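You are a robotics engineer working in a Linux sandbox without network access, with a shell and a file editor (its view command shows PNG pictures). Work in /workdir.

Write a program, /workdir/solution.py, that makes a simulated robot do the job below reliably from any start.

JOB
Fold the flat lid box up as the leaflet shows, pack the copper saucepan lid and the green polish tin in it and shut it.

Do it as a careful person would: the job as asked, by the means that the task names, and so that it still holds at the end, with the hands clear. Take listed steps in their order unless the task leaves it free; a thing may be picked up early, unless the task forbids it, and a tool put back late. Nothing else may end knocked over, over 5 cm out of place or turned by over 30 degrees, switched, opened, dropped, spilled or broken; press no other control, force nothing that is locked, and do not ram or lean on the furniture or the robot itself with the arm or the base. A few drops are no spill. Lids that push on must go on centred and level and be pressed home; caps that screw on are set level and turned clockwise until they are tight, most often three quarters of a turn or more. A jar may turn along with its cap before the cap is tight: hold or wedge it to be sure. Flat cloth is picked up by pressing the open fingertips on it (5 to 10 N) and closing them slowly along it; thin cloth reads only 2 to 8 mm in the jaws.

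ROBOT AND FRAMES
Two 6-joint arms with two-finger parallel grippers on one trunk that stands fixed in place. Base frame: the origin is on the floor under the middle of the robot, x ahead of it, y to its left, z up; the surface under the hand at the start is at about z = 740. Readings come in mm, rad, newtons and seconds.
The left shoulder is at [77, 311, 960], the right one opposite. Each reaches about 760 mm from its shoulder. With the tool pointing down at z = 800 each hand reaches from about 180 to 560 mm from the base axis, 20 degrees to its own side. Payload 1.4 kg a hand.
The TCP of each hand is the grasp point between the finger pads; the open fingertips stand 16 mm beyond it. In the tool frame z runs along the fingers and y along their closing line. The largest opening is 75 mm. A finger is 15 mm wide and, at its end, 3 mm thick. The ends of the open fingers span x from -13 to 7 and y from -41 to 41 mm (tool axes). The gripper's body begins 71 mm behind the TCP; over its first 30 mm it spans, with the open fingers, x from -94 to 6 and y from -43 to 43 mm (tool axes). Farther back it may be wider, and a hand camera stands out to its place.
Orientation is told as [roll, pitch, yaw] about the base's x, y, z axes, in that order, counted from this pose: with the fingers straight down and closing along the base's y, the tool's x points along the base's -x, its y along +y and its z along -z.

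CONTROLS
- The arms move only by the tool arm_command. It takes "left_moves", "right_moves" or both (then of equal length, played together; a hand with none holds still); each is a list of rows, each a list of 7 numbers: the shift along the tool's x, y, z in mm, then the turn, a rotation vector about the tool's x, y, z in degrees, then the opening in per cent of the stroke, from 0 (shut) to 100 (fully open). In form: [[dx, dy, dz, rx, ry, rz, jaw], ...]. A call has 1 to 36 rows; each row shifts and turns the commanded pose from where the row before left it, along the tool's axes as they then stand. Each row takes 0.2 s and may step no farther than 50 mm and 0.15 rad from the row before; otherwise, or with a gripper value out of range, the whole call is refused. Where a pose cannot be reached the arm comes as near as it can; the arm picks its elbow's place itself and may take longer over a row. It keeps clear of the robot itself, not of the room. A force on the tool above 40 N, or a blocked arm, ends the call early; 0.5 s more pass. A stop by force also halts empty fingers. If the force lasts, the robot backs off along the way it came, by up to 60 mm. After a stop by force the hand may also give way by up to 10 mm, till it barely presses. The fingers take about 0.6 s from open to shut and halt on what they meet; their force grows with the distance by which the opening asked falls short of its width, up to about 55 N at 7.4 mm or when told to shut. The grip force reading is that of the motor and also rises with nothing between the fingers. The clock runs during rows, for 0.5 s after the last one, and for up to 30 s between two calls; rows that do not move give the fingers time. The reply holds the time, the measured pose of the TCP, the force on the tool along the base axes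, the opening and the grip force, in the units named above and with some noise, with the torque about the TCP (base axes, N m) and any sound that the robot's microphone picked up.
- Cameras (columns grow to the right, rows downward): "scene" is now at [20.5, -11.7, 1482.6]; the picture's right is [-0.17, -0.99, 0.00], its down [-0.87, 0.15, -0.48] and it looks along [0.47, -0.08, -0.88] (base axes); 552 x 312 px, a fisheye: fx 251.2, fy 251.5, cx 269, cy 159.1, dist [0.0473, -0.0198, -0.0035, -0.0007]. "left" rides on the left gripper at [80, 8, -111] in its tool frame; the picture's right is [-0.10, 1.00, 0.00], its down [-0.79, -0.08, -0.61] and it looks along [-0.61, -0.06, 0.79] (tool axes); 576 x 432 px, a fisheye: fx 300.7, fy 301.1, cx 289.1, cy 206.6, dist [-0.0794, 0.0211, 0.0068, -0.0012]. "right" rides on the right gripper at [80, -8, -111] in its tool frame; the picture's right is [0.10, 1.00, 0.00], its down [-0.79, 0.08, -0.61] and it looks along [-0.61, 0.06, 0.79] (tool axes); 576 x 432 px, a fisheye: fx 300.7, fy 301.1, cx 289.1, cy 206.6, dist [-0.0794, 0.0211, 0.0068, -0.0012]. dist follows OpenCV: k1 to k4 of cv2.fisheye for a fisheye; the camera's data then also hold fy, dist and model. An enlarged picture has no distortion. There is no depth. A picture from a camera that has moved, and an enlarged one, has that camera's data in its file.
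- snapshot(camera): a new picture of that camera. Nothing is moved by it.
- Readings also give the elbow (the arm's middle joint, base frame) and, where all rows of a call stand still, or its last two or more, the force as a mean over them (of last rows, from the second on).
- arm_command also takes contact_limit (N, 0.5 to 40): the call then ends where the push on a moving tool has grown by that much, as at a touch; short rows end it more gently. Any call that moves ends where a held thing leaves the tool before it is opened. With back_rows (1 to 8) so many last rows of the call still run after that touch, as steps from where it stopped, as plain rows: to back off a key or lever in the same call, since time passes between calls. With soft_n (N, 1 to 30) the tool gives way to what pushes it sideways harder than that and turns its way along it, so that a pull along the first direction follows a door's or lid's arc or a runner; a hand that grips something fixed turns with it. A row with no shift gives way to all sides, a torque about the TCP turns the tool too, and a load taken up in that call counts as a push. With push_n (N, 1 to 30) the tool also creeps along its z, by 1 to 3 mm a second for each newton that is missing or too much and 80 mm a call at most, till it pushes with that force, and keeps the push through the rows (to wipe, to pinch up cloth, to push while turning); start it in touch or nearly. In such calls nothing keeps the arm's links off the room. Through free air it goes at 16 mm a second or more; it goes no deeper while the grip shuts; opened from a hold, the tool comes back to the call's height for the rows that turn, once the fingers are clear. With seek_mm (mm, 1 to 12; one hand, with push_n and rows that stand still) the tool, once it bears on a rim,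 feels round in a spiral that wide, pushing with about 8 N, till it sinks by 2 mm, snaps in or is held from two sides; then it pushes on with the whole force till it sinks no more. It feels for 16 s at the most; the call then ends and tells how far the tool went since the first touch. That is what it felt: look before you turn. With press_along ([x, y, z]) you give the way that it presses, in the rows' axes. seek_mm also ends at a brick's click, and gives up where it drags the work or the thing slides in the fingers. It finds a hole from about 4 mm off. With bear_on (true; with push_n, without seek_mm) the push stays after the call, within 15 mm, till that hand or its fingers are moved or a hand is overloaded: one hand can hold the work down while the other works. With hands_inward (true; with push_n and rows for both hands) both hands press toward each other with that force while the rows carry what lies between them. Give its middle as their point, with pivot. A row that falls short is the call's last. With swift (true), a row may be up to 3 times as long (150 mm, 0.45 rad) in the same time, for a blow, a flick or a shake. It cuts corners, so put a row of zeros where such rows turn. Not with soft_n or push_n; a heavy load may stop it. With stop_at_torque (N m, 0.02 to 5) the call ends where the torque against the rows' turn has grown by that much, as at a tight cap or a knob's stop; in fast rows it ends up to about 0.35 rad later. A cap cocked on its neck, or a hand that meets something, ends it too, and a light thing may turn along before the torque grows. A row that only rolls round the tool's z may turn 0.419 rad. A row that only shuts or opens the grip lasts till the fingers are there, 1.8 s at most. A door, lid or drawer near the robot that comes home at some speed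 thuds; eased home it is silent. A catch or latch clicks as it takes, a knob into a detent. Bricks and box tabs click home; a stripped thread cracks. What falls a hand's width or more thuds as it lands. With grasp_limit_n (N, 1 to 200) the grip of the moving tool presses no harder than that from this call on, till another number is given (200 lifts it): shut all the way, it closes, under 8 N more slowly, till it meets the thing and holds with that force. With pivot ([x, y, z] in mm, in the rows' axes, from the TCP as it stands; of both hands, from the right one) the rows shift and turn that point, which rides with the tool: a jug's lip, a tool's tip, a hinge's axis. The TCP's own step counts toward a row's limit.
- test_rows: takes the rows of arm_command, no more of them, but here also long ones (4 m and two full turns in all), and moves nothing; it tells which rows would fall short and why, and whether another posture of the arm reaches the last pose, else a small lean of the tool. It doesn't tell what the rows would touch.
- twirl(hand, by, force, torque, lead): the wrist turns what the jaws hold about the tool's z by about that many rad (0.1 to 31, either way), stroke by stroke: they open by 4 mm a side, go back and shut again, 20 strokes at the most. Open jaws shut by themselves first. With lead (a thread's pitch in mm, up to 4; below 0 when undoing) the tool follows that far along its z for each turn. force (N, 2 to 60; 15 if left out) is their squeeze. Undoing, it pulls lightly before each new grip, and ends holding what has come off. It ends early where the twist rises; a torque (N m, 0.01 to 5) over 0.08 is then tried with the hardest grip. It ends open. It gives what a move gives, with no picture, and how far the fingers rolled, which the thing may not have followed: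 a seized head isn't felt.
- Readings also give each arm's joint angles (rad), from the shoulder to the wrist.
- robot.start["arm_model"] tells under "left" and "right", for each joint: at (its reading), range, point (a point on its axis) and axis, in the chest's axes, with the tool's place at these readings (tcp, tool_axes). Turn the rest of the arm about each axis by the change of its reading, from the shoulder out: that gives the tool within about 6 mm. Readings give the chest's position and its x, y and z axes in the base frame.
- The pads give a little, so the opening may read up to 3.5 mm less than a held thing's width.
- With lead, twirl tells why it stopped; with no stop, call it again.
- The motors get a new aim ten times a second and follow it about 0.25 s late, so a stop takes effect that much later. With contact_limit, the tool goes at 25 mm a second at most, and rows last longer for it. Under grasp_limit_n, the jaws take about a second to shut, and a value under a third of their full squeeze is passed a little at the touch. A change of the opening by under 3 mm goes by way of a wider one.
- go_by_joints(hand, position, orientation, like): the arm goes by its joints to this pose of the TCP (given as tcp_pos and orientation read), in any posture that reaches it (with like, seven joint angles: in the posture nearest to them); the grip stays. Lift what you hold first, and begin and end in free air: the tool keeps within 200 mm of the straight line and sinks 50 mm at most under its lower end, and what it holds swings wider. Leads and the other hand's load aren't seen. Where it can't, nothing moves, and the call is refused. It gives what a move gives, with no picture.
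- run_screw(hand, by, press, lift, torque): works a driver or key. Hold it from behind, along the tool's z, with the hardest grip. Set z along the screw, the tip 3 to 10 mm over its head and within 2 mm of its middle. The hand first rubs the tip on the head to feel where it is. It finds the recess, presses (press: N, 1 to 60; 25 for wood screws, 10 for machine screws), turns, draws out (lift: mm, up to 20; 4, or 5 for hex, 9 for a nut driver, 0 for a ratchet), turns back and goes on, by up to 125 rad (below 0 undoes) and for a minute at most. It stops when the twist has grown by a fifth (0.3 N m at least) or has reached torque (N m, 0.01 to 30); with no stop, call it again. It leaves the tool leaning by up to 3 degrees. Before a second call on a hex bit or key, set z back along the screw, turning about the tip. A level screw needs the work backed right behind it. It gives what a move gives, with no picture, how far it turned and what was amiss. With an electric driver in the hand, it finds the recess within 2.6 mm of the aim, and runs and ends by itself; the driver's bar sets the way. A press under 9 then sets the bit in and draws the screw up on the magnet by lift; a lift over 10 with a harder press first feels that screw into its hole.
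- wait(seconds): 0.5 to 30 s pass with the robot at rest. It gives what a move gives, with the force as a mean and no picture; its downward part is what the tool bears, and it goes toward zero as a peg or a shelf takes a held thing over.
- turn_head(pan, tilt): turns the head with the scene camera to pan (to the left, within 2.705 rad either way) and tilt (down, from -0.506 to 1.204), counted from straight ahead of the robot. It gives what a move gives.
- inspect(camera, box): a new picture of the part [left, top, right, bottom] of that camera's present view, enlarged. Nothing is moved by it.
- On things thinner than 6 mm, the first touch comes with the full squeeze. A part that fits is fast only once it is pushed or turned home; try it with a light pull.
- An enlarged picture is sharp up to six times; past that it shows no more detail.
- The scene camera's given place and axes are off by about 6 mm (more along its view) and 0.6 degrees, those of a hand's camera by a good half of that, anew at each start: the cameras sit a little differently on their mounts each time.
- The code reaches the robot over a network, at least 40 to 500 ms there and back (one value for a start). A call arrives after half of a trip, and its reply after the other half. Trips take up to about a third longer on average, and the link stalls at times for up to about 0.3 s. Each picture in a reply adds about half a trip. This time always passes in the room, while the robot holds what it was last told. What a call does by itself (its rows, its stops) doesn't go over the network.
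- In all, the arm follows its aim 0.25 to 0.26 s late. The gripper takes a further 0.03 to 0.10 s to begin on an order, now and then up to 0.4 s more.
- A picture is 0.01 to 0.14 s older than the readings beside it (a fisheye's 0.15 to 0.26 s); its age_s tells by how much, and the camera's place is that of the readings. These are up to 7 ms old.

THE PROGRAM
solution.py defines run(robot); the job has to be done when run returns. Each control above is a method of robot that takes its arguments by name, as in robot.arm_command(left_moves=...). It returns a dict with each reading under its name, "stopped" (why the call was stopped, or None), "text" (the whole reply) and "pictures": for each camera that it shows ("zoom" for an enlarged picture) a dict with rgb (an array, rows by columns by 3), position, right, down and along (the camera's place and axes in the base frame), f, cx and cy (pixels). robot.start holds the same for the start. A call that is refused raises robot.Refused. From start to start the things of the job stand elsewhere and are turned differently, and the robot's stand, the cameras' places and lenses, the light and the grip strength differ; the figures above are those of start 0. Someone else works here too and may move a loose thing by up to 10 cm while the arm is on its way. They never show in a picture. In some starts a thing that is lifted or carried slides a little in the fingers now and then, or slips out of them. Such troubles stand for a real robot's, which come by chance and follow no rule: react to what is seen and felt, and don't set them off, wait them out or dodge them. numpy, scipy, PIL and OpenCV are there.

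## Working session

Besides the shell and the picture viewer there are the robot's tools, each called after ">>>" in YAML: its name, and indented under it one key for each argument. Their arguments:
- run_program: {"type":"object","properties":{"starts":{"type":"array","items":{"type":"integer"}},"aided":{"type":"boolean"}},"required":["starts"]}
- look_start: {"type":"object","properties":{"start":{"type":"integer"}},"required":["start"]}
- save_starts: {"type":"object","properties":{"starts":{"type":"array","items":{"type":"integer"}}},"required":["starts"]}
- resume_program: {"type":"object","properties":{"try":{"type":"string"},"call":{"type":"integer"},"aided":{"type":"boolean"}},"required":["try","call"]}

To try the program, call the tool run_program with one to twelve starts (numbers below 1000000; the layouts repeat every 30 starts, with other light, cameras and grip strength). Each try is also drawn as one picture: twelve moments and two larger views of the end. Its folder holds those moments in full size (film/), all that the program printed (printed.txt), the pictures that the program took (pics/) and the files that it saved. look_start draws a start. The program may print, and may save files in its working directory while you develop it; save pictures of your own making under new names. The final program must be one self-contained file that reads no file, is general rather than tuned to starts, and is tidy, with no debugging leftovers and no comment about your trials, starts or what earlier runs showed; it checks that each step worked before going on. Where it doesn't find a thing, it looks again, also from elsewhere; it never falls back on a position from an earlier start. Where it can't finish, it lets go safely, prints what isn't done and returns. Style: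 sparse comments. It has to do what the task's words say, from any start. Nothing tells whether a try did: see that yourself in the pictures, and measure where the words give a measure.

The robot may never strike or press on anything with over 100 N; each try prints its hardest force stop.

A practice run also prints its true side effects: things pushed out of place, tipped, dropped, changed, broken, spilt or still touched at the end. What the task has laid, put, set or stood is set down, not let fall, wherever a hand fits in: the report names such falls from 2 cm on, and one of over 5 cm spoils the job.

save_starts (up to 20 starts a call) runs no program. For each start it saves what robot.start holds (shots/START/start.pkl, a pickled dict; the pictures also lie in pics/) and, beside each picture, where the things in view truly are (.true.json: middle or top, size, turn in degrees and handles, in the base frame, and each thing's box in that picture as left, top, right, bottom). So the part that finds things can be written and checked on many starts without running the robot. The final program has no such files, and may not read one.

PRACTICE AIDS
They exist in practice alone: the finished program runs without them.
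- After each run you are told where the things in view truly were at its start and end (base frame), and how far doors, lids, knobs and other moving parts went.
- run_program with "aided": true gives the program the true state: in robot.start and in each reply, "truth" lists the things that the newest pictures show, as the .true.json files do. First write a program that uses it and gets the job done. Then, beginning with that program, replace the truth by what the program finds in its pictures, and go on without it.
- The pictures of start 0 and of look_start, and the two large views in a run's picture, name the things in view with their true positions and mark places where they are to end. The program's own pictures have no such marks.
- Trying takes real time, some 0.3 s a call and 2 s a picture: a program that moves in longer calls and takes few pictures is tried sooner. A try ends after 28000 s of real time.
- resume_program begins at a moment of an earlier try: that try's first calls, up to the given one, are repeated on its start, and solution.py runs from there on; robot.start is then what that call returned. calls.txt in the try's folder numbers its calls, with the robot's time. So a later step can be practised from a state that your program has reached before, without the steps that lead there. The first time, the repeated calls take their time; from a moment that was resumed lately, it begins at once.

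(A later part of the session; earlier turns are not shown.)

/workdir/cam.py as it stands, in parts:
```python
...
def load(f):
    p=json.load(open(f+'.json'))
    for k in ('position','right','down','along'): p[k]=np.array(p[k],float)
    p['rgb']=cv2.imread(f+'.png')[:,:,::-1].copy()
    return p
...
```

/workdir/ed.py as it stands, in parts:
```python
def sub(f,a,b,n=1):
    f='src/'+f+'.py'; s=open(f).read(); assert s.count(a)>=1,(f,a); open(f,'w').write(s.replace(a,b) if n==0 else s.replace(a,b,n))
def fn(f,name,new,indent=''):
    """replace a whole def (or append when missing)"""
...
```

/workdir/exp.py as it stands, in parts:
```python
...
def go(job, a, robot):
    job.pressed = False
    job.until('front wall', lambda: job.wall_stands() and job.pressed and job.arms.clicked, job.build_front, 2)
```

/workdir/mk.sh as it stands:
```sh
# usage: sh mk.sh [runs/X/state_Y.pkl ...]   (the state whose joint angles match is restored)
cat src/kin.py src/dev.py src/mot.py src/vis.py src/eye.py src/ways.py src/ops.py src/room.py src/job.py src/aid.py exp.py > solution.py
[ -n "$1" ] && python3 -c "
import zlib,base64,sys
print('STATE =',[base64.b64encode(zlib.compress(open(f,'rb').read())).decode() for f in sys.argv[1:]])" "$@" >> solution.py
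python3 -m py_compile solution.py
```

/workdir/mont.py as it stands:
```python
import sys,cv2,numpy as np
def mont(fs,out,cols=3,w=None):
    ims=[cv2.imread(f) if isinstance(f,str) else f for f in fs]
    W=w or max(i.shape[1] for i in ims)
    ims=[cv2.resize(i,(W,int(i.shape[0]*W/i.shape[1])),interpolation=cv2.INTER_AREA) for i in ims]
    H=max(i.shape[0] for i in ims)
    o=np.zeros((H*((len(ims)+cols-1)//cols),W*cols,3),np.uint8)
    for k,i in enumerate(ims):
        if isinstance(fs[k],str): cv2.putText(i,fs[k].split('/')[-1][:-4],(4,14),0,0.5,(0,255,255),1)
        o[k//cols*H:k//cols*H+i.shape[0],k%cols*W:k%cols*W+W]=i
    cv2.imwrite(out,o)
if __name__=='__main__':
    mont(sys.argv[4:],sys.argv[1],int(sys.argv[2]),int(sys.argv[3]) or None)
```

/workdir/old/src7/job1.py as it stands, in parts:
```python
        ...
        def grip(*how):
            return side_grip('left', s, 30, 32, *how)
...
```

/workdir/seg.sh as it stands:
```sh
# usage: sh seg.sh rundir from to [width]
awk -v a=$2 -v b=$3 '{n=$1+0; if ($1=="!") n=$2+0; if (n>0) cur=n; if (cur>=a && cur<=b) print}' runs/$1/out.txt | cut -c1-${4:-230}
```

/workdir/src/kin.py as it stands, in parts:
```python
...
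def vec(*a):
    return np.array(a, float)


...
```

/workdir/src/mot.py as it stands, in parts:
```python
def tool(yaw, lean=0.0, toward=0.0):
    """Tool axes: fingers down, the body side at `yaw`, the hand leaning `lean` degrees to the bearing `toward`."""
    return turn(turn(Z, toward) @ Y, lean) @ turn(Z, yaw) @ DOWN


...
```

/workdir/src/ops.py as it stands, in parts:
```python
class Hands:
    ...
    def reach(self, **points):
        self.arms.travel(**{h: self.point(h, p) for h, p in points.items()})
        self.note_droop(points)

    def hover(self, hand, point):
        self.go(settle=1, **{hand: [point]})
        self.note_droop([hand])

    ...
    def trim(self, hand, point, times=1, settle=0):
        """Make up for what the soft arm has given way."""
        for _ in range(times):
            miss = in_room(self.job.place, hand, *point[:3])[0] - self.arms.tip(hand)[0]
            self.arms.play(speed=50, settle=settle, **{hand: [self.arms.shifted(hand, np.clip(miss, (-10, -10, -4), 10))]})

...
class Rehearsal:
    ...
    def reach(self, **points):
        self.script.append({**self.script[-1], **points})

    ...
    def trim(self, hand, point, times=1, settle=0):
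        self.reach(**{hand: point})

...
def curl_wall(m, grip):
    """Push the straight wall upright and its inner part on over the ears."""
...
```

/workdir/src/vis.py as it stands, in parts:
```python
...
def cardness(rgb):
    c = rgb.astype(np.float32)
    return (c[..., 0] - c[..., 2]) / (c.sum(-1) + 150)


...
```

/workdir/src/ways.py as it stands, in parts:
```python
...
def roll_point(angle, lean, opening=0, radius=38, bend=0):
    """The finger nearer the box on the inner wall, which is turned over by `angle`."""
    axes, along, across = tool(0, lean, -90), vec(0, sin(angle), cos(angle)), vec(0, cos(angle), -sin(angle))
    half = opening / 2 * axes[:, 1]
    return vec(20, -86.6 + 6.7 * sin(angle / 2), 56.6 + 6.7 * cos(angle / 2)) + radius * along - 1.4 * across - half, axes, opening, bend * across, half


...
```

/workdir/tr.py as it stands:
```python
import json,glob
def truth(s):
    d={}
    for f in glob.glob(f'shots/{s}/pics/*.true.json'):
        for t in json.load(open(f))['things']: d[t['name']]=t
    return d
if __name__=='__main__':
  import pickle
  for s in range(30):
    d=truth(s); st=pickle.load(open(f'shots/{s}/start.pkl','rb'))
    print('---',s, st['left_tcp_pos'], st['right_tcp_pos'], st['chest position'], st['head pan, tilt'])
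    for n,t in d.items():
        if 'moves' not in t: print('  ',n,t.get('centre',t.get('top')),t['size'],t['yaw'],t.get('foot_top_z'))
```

```bash
cd /workdir && cat ed.py && cat off.py && python3 - <<'E'
from ed import *
fn('ops','curl_wall','''def curl_wall(m, grip):
    """Push the straight wall upright and its inner part on over the ears; the second finger comes down behind it."""
    def point(v, w, lean):
        axes = tool(0, lean, -90)
        return vec(20, v, w) - 26 * axes[:, 1], axes, 52
    m.reach(right=point(-205, 130, 30))
    m.hover('right', point(-195, 65, 30))
    m.go(speed=80, right=[point(-150, 68, 30), point(-120, 85, 30), roll_point(0, 25, 52, 30, 2)])
    m.go(speed=80, left=[grip(0, 0, 12, angle=90)])
    m.go(speed=60, right=[roll_point(36, 20, 52, 36, 3.5)])
    m.trim('right', roll_point(36, 20, 52, 36), 2)
    m.go(speed=60, right=[roll_point(a, lean, 52, 34, 4) for a, lean in ((56, 18), (75, 16))])
    m.go(speed=50, right=[roll_point(a, lean, 52, 34, 4) for a, lean in ((90, 14), (105, 8))])
    m.go(speed=50, grasp_limit_n=18, right=[roll_point(a, 0, opening, 37, 4.5) for a, opening in ((120, 48), (132, 43))])
''')
E
grep -n "front_wall0" runs/057_start48/out.txt | cut -c1-150; sh mk.sh runs/057_start48/state_front_wall0.pkl
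```

```text
def sub(f,a,b,n=1):
    f='src/'+f+'.py'; s=open(f).read(); assert s.count(a)>=1,(f,a); open(f,'w').write(s.replace(a,b) if n==0 else s.replace(a,b,n))
def fn(f,name,new,indent=''):
    """replace a whole def (or append when missing)"""
    import re
    f='src/'+f+'.py'; s=open(f).read()
    m=re.search(r'^'+indent+r'def '+name+r'\(.*?\n(?=\n*(?:'+(indent+r'\S|' if indent else '')+r'\S|\Z))',s,re.S|re.M)
    assert m,name
    new=new.strip('\n')+'\n' if new else ''
    open(f,'w').write(s[:m.start()]+new+(s[m.end():] if new else s[m.end():].lstrip('\n')))
# offline helpers: exec(open('off.py').read())
import pickle,sys,glob
for f in ('kin','mot','vis','eye','ways','ops','room'): exec(open(f'src/{f}.py').read())
np.set_printoptions(precision=1,suppress=True,linewidth=200)
from tr import truth
def fake(reply, err=None, mount=None):
    a=Arms.__new__(Arms); a.now=reply; a.error=err or {h:np.zeros(9) for h in HANDS}
    e=Eyes(None,a)
    if mount: e.mount=mount
    return e
def shot(s):
    st=pickle.load(open(f'shots/{s}/start.pkl','rb')); return fake(st).correct('scene',st['pictures']['scene'])
def worst(room,pl,sc):
    o=''
    for h in HANDS:
        L=[(leeway(h,*in_room(pl,h,*st[h])[:2]),i) for i,st in enumerate(sc) if h in st]
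        if not L: continue
        l,i=min(L); t,A,_=in_room(pl,h,*sc[i][h]); q,sp=inverse(h,t-A@TIP,A); m=np.minimum(q-LIMITS[:,0],LIMITS[:,1]-q)
        o+=f" {h[0]}:{l:.0f}@{i}({'reach' if sp<120*m.min() else 'q%d'%(m.argmin()+1)})"
    e=[room.ease(pl,st) for st in sc]
    return o+f' all:{min(e):.0f}@{np.argmin(e)}'
149:== MARK front_wall0 call 200 time 413.5 | 439,37,0 y-18 t0 BE-=77
```

>>> resume_program:
  try: "057_start48"
  call: 200
  aided: true

```text
start 48: the program ran to its end; ended at 517 s after 54 calls; force stops 0; side effects: none; picture: runs/062_start48/film.png
truly, at the start (base frame, mm): flat lid box middle [479.0, 108.0, 741.0], turned 6.0 degrees; copper saucepan lid middle [607.0, 599.0, 755.0], turned -127.0 degrees; flat lid box inside top [479.0, 110.0, 743.0], turned 6.0 degrees; green polish tin middle [436.0, -167.0, 749.0], turned 66.0 degrees; flat lid box left front ear middle [362.0, -17.0, 741.0], turned to -0.0 degrees (shut 90.0, open 0.0); flat lid box left side middle [351.0, 95.0, 741.0], turned to 0.0 degrees (shut 90.0, open 0.0); flat lid box front wall middle [491.0, -6.0, 741.0], turned to -0.0 degrees (shut 90.0, open 0.0); flat lid box wall top middle [494.0, -36.0, 741.0], turned to -0.0 degrees (shut 90.0, open 0.0); flat lid box inner wall middle [497.0, -67.0, 741.0], turned to -0.0 degrees (shut 90.0, open 0.0); flat lid box left back ear middle [339.0, 207.0, 741.0], turned to 0.0 degrees (shut 90.0, open 0.0); flat lid box left lid wing middle [338.0, 321.0, 741.0], turned to 0.0 degrees (shut 90.0, open 0.0); flat lid box lid flap middle [445.0, 434.0, 741.0], turned to 0.0 degrees (shut 90.0, open 0.0); flat lid box back wall middle [467.0, 222.0, 741.0], turned to -0.0 degrees (shut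 90.0, open 0.0); flat lid box right front ear middle [619.0, 10.0, 741.0], turned to -0.0 degrees (shut 90.0, open 0.0); flat lid box lid middle [456.0, 330.0, 741.0], turned to 0.0 degrees (shut 90.0, open 0.0); flat lid box right side middle [608.0, 122.0, 741.0], turned to 0.0 degrees (shut 90.0, open 0.0)
truly, at the end (base frame, mm): flat lid box middle [436.0, -37.0, 742.0], turned -27.0 degrees; copper saucepan lid middle [607.0, 599.0, 755.0], turned -127.0 degrees; flat lid box inside top [436.0, -36.0, 743.0], turned -27.0 degrees; green polish tin middle [462.0, -447.0, 749.0], turned 65.0 degrees; flat lid box left lid wing middle [435.0, 219.0, 742.0], turned to 0.7 degrees (shut 90.0, open 0.0)
truly, parts that move: flat lid box left front ear turns from 90 (shut) to 0 (open) degrees: -0 at the start, -0 to 90.2 on the way, 89.6 at the end; flat lid box left side turns from 90 (shut) to 0 (open) degrees: 0 at the start, 0 to 90.5 on the way, 90.5 at the end; flat lid box front wall turns from 90 (shut) to 0 (open) degrees: -0 at the start, -0 to 90.5 on the way, 89.5 at the end; flat lid box wall top turns from 90 (shut) to 0 (open) degrees: -0 at the start, -0 to 98 on the way, 93.4 at the end; flat lid box inner wall turns from 90 (shut) to 0 (open) degrees: -0 at the start, -0 to 109.1 on the way, 85.9 at the end; flat lid box left back ear turns from 90 (shut) to 0 (open) degrees: 0 at the start, 0 to 76.6 on the way, 76.4 at the end; flat lid box left lid wing turns from 90 (shut) to 0 (open) degrees: 0 at the start, 0 to 0.8 on the way, 0.7 at the end; flat lid box lid flap turns from 90 (shut) to 0 (open) degrees: 0 at the start, 0 to 0 on the way, 0 at the end
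```

```bash
cd /workdir && sh seg.sh 062_start48 224 256 150 | cut -c1-150; ls runs/062_start48/pics | tail -5; ls runs/057_start43/pics | wc -l; ls runs/057_start43/pics | grep zoom.png | tr '\n' ' '
```

```text
224 roll_front l at [-108.2 31 22.3] o2.2 g50 err [18 -10 13] F [0 0 16]  |
225 curl_wall r at [ 19.9 -228.3 116.3] o51.4 g0 err [-1 -1 -1] F [4 0 0]  | 425,-47,0
226 hover r at [ 20.4 -217.2 52.4] o51.4 g0 err [-0 -0 -0] F [-0 -1 1]  | 425,-47,1
227 curl_wall r at [ 15.5 -116.9 81.6] o51.4 g0 err [-2 -5 -3] F [-4 -4 1]  | 429,-43,1 y-27 S+=76 FE-=88 FE+=88 BE+=76 FW=85 WT=3 IW=2
228 curl_wall l at [-102.1 28.9 23.5] o2.2 g50 err [7 -9 11] F [-2 1 17]  | S-=90 FE-=89
229 curl_wall r at [15.4 -98.4 82.7] o51.4 g0 err [-3 -9 -2] F [-4 -7 2]  | 429,-43,0 FE-=90 FE+=92 FW=90 WT=13 IW=10
230 curl_wall r at [15.8 -96.8 82.3] o51.4 g0 err [-5 -12 -4] F [-4 -8 1]  | WT=14 IW=12
231 curl_wall r at [14.6 -96.5 83.3] o51.1 g0 err [-7 -14 -5] F [-1 -6 -1]  | y-26 FE+=93
232 curl_wall r at [15.3 -81.3 65.4] o51.4 g0 err [-2 3 4] F [-3 -5 6]  | 429,-42,0 S+=79 FE+=102 WT=52 IW=14
233 curl_wall r at [15.6 -78.8 50 ] o51.8 g0 err [-1 10 4] F [-3 -3 8]  | S+=90 FE+=103 WT=85 IW=13
234 curl_wall r at [17.1 -82 35.9] o43.3 g1 err [-0 11 4] F [-0 3 9]  | 429,-43,0 y-27 S+=91 FE+=92 WT=98 IW=37
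235 roll_front r at [17.9 -76.4 13.6] o24.8 g14 err [-1 7 3] F [4 6 5]  | FE+=90 FW=89 WT=97 IW=63
236 roll_front r at [18.7 -84.2 14.5] o8.5 g50 err [0 3 1] F [-2 -1 4]  | S+=88 FW=90 WT=71 IW=109
237 roll_front r at [18.8 -83.6 15 ] o8.5 g50 err [-1 6 2] F [5 6 5]  | 428,-44,1
238 leave_side l at [-106.7 26.6 92.1] o50.3 g0 err [1 -2 -1] F [-0 0 -3]  | 428,-44,2 t1 WT=72 IW=108
239 seat_tabs r at [17.8 -83.9 15.3] o8.9 g31 err [-0 1 -2] F [0 2 -2]  | 427,-46,1 t0
   ! 240 heard: click, click | heard: click, click
240 seat_tabs r at [14.3 -90.3 10.7] o24.1 g32 err [-7 -0 16] F [3 -1 22] gap30 | 436,-37,0 S+=89 WT=81 IW=100
241 seat_tabs r at [15.2 -89.2 96.7] o74.7 g0 err [1 -0 -3] F [0 2 -3]  | 436,-37,1 WT=80 IW=99
== MARK front_wall0 call 243 time 496.4 | 436,-37,1 y-27 t0 
>> front wall 1
plan [429.  -33.9 -26.8] -> [429.  -33.9 -26.8] 18 None
246 lock_front r at [-0.2 -82.1 100.3] o0.0 g39 err [-0 -1 0] F [-3 -4 -0]  |
248 hover r at [-0.1 -81.5 70.7] o0.0 g39 err [-0 -0 1] F [-1 0 2]  |
249 lock_front r at [-1.7 -85.1 55.1] o0.0 g38 err [6 5 12] F [-2 -1 26]  |
250 lock_front r at [-1.4 -81.9 56.2] o0.0 g39 err [ 3 -11 17] F [0 1 24]  | S+=90 WT=93 IW=86
251 lock_front r at [ 0.5 -82 60.3] o0.0 g39 err [1 -1 1] F [2 4 2]  | t1
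252 lock_front r at [ 1.4 -81.9 97.3] o0.0 g38 err [1 -1 -2] F [1 2 -3]  | t0
== MARK front_wall1 call 254 time 516.2 | 436,-37,1 y-27 t0 
== MARK end call 254 time 516.2 | 436,-37,1 y-27 t0 
real time 105.97243070602417 calls 254
288_scene.png
290_zoom.json
290_zoom.png
297_zoom.json
297_zoom.png
246
006_zoom.png 023_zoom.png 026_zoom.png 043_zoom.png 046_zoom.png 059_zoom.png 075_zoom.png 091_zoom.png 095_zoom.png 103_zoom.png 107_zoom.png 117_zoom.png 121_zoom.png 135_zoom.png 149_zoom.png 153_zoom.png 168_zoom.png 182_zoom.png 186_zoom.png 199_zoom.png 213_zoom.png 217_zoom.png 230_zoom.png 234_zoom.png 240_zoom.png 244_zoom.png 260_zoom.png 264_zoom.png 279_zoom.png 283_zoom.png 289_zoom.png 293_zoom.png 308_zoom.png 312_zoom.png 318_zoom.png 322_zoom.png 345_zoom.png 349_zoom.png 364_zoom.png 368_zoom.png 382_zoom.png 384_zoom.png 397_zoom.png 399_zoom.png 411_zoom.png 414_zoom.png 420_zoom.png 422_zoom.png 434_zoom.png 436_zoom.png 442_zoom.png 444_zoom.png 456_zoom.png 458_zoom.png 464_zoom.png 466_zoom.png 477_zoom.png 478_zoom.png 480_zoom.png 486_zoom.png 500_zoom.png 501_zoom.png 502_zoom.png 504_zoom.png 510_zoom.png 524_zoom.png 525_zoom.png 527_zoom.png 534_zoom.png 548_zoom.png 
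```

```bash
cd /workdir && python3 - <<'E'
from ed import *
sub('ops',"roll_point(36, 20, 52, 36, 3.5)","roll_point(44, 20, 52, 39, 3.5)")
sub('ops',"m.trim('right', roll_point(36, 20, 52, 36), 2)","m.trim('right', roll_point(44, 20, 52, 39))")
sub('ops',"((56, 18), (75, 16))","((62, 18), (76, 16))")
E
P=runs/057_start43/pics; python3 mont.py pics/a.png 2 800 $P/117_zoom.png $P/230_zoom.png $P/318_zoom.png $P/477_zoom.png; python3 -c "
from PIL import Image
for n in (117,230,318,477,548): print(Image.open('$P/%d_zoom.png'%n).size)"; cat $P/230_zoom.json
```

```text
(552, 552)
(552, 552)
(552, 552)
(552, 552)
(552, 552)
{"position": [19.4, 6.5, 1481.0], "right": [0.0995, -0.995, 0.0], "down": [-0.8865, -0.0887, -0.4541], "along": [0.4518, 0.0452, -0.891], "f": 641.2, "cx": 280.4, "cy": 261.9, "age_s": 0.236}
```

View /workdir/pics/a.png

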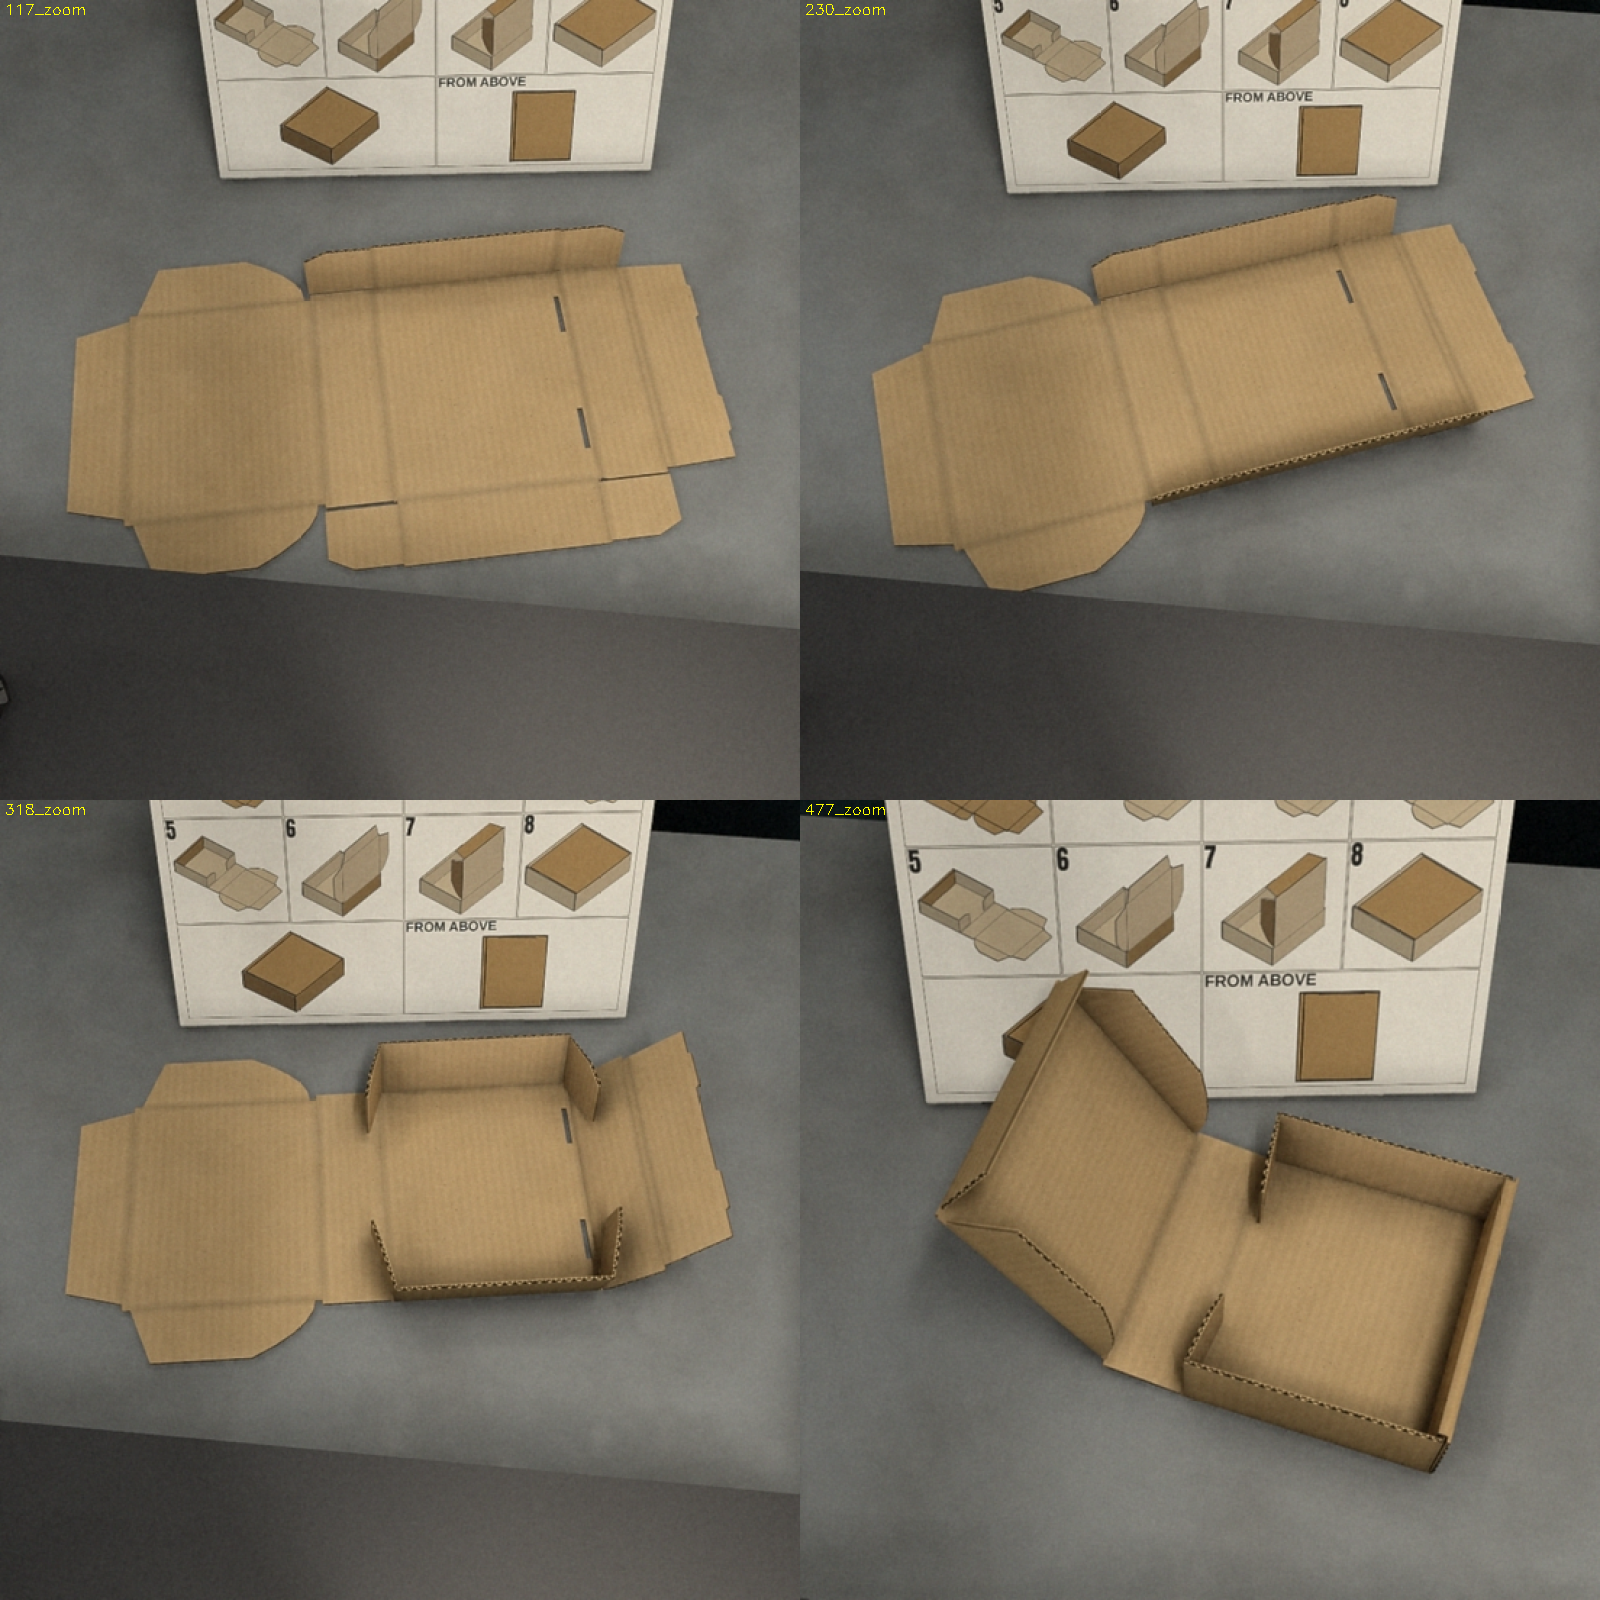

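```bash
cd /workdir && nproc && free -g | head -2 && cat > mkdata.py <<'E'
# python3 mkdata.py runs/057_start43 ... -> data/NAME.pkl
exec(open('off.py').read())
import os
NAMES = eval(open('src/aid.py').read().split('NAMES = ')[1].split('\n')[0])
os.makedirs('data',exist_ok=True)
for d in sys.argv[1:]:
    log=pickle.load(open(d+'/log.pkl','rb')); out=[]; wide=None; off=None
    marks={int(l.split()[4]):l.split()[2] for l in open(d+'/out.txt') if l.startswith('== MARK') and l.split()[2]!='end'}
    for name,kw,r in log:
        if name=='snapshot' and kw['camera']=='scene' and wide is None: wide=r
        if name!='inspect' or kw['camera']!='scene': continue
        err,mount,place,angles,now=r['cal']; K=r['known']
        if place is None: continue
        b=K['flat lid box']; true=vec(b[0],b[1],b[3])
        if off is None: off=place-true; m0=mount
        out.append(dict(n=r['n'],pic=r['pictures']['zoom'],err=err,mount=mount,now=now,place0=place,angles0=dict(angles),place=true+off,z=b[2],mark=marks.get(r['n']) or marks.get(r['n']+1),
            angles={k:K.get('flat lid box '+n,0) for k,n in NAMES.items()},fresh=[k for k,n in NAMES.items() if 'flat lid box '+n in r['fresh']]+['base']*('flat lid box' in r['fresh'])))
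    pickle.dump(dict(wide=wide['pictures']['scene'],now=wide['cal'][4],mount=m0,obs=out),open('data/'+os.path.basename(d)+'.pkl','wb'))
    print(d,len(out),off)
E
python3 mkdata.py runs/054_* runs/057_* runs/058* runs/059* runs/060* runs/061* runs/062*
cat > t.py <<'E'
exec(open('off.py').read())
D=pickle.load(open('data/057_start43.pkl','rb')); D2=pickle.load(open('data/057_start39.pkl','rb')); D3=pickle.load(open('data/054_start13.pkl','rb'))
print([(o['n'],o['mark']) for o in D3['obs'] if o['mark']])
rows=[]
for o in (D['obs'][-1], [o for o in D2['obs'] if o['mark']=='polish_tin0'][0], [o for o in D3['obs'] if o['n'] in (253,254)][0]):
    rgb=o['pic']['rgb']; L=np.log(rgb[...,:2].mean(2,dtype=np.float32)+8)
    bh=cv2.morphologyEx(cv2.GaussianBlur(L,(0,0),0.6),cv2.MORPH_BLACKHAT,cv2.getStructuringElement(cv2.MORPH_ELLIPSE,(7,7)))
    K=cardness(rgb)
    g=lambda a:np.repeat(np.uint8(np.clip(a,0,1)*255)[...,None],3,2)
    rows.append(np.hstack([rgb,g(K*5),g(bh*3)]))
cv2.imwrite('pics/a.png',np.vstack(rows)[...,::-1])
E
python3 t.py
```

```text
2
               total        used        free      shared  buff/cache   available
Mem:               3           0           3           0           0           3
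runs/054_start13 37 [ -0.1 -16.5  -0.2]
runs/054_start15 44 [-11.4  -0.3   0. ]
runs/054_start2 34 [4.7 6.1 0.3]
runs/054_start20 31 [ 0.3 -3.  -0.6]
runs/054_start21 52 [-0.4 -2.   0.3]
runs/054_start6 37 [-3.2 -4.5  0.2]
runs/057_start33 47 [-7.4 -5.9 -0.4]
runs/057_start39 56 [-2.4 -1.8 -0.1]
runs/057_start43 69 [-3.5 -3.   0.5]
runs/057_start48 34 [-7.   3.1  0.2]
runs/057_start50 35 [-8.3 -3.1 -0.4]
runs/057_start6 30 [-3.  -4.   0.1]
runs/058_start48 12 [-7.   3.1  0.2]
runs/059_start13 10 [ -0.1 -16.5  -0.2]
runs/060_start48 8 [-7.   3.1  0.2]
runs/061_start13 6 [ -0.1 -16.5  -0.2]
runs/062_start48 6 [-7.   3.1  0.2]
[(21, 'left_eye0'), (37, 'right_eye0'), (65, 'sides0'), (87, 'sides1'), (102, 'sides2'), (140, 'sides3'), (155, 'sides4'), (182, 'front_ears0'), (199, 'back_ears0'), (227, 'front_wall0'), (254, 'inner_wall0'), (290, 'inner_wall1'), (316, 'inner_wall2'), (342, 'inner_wall3')]
```

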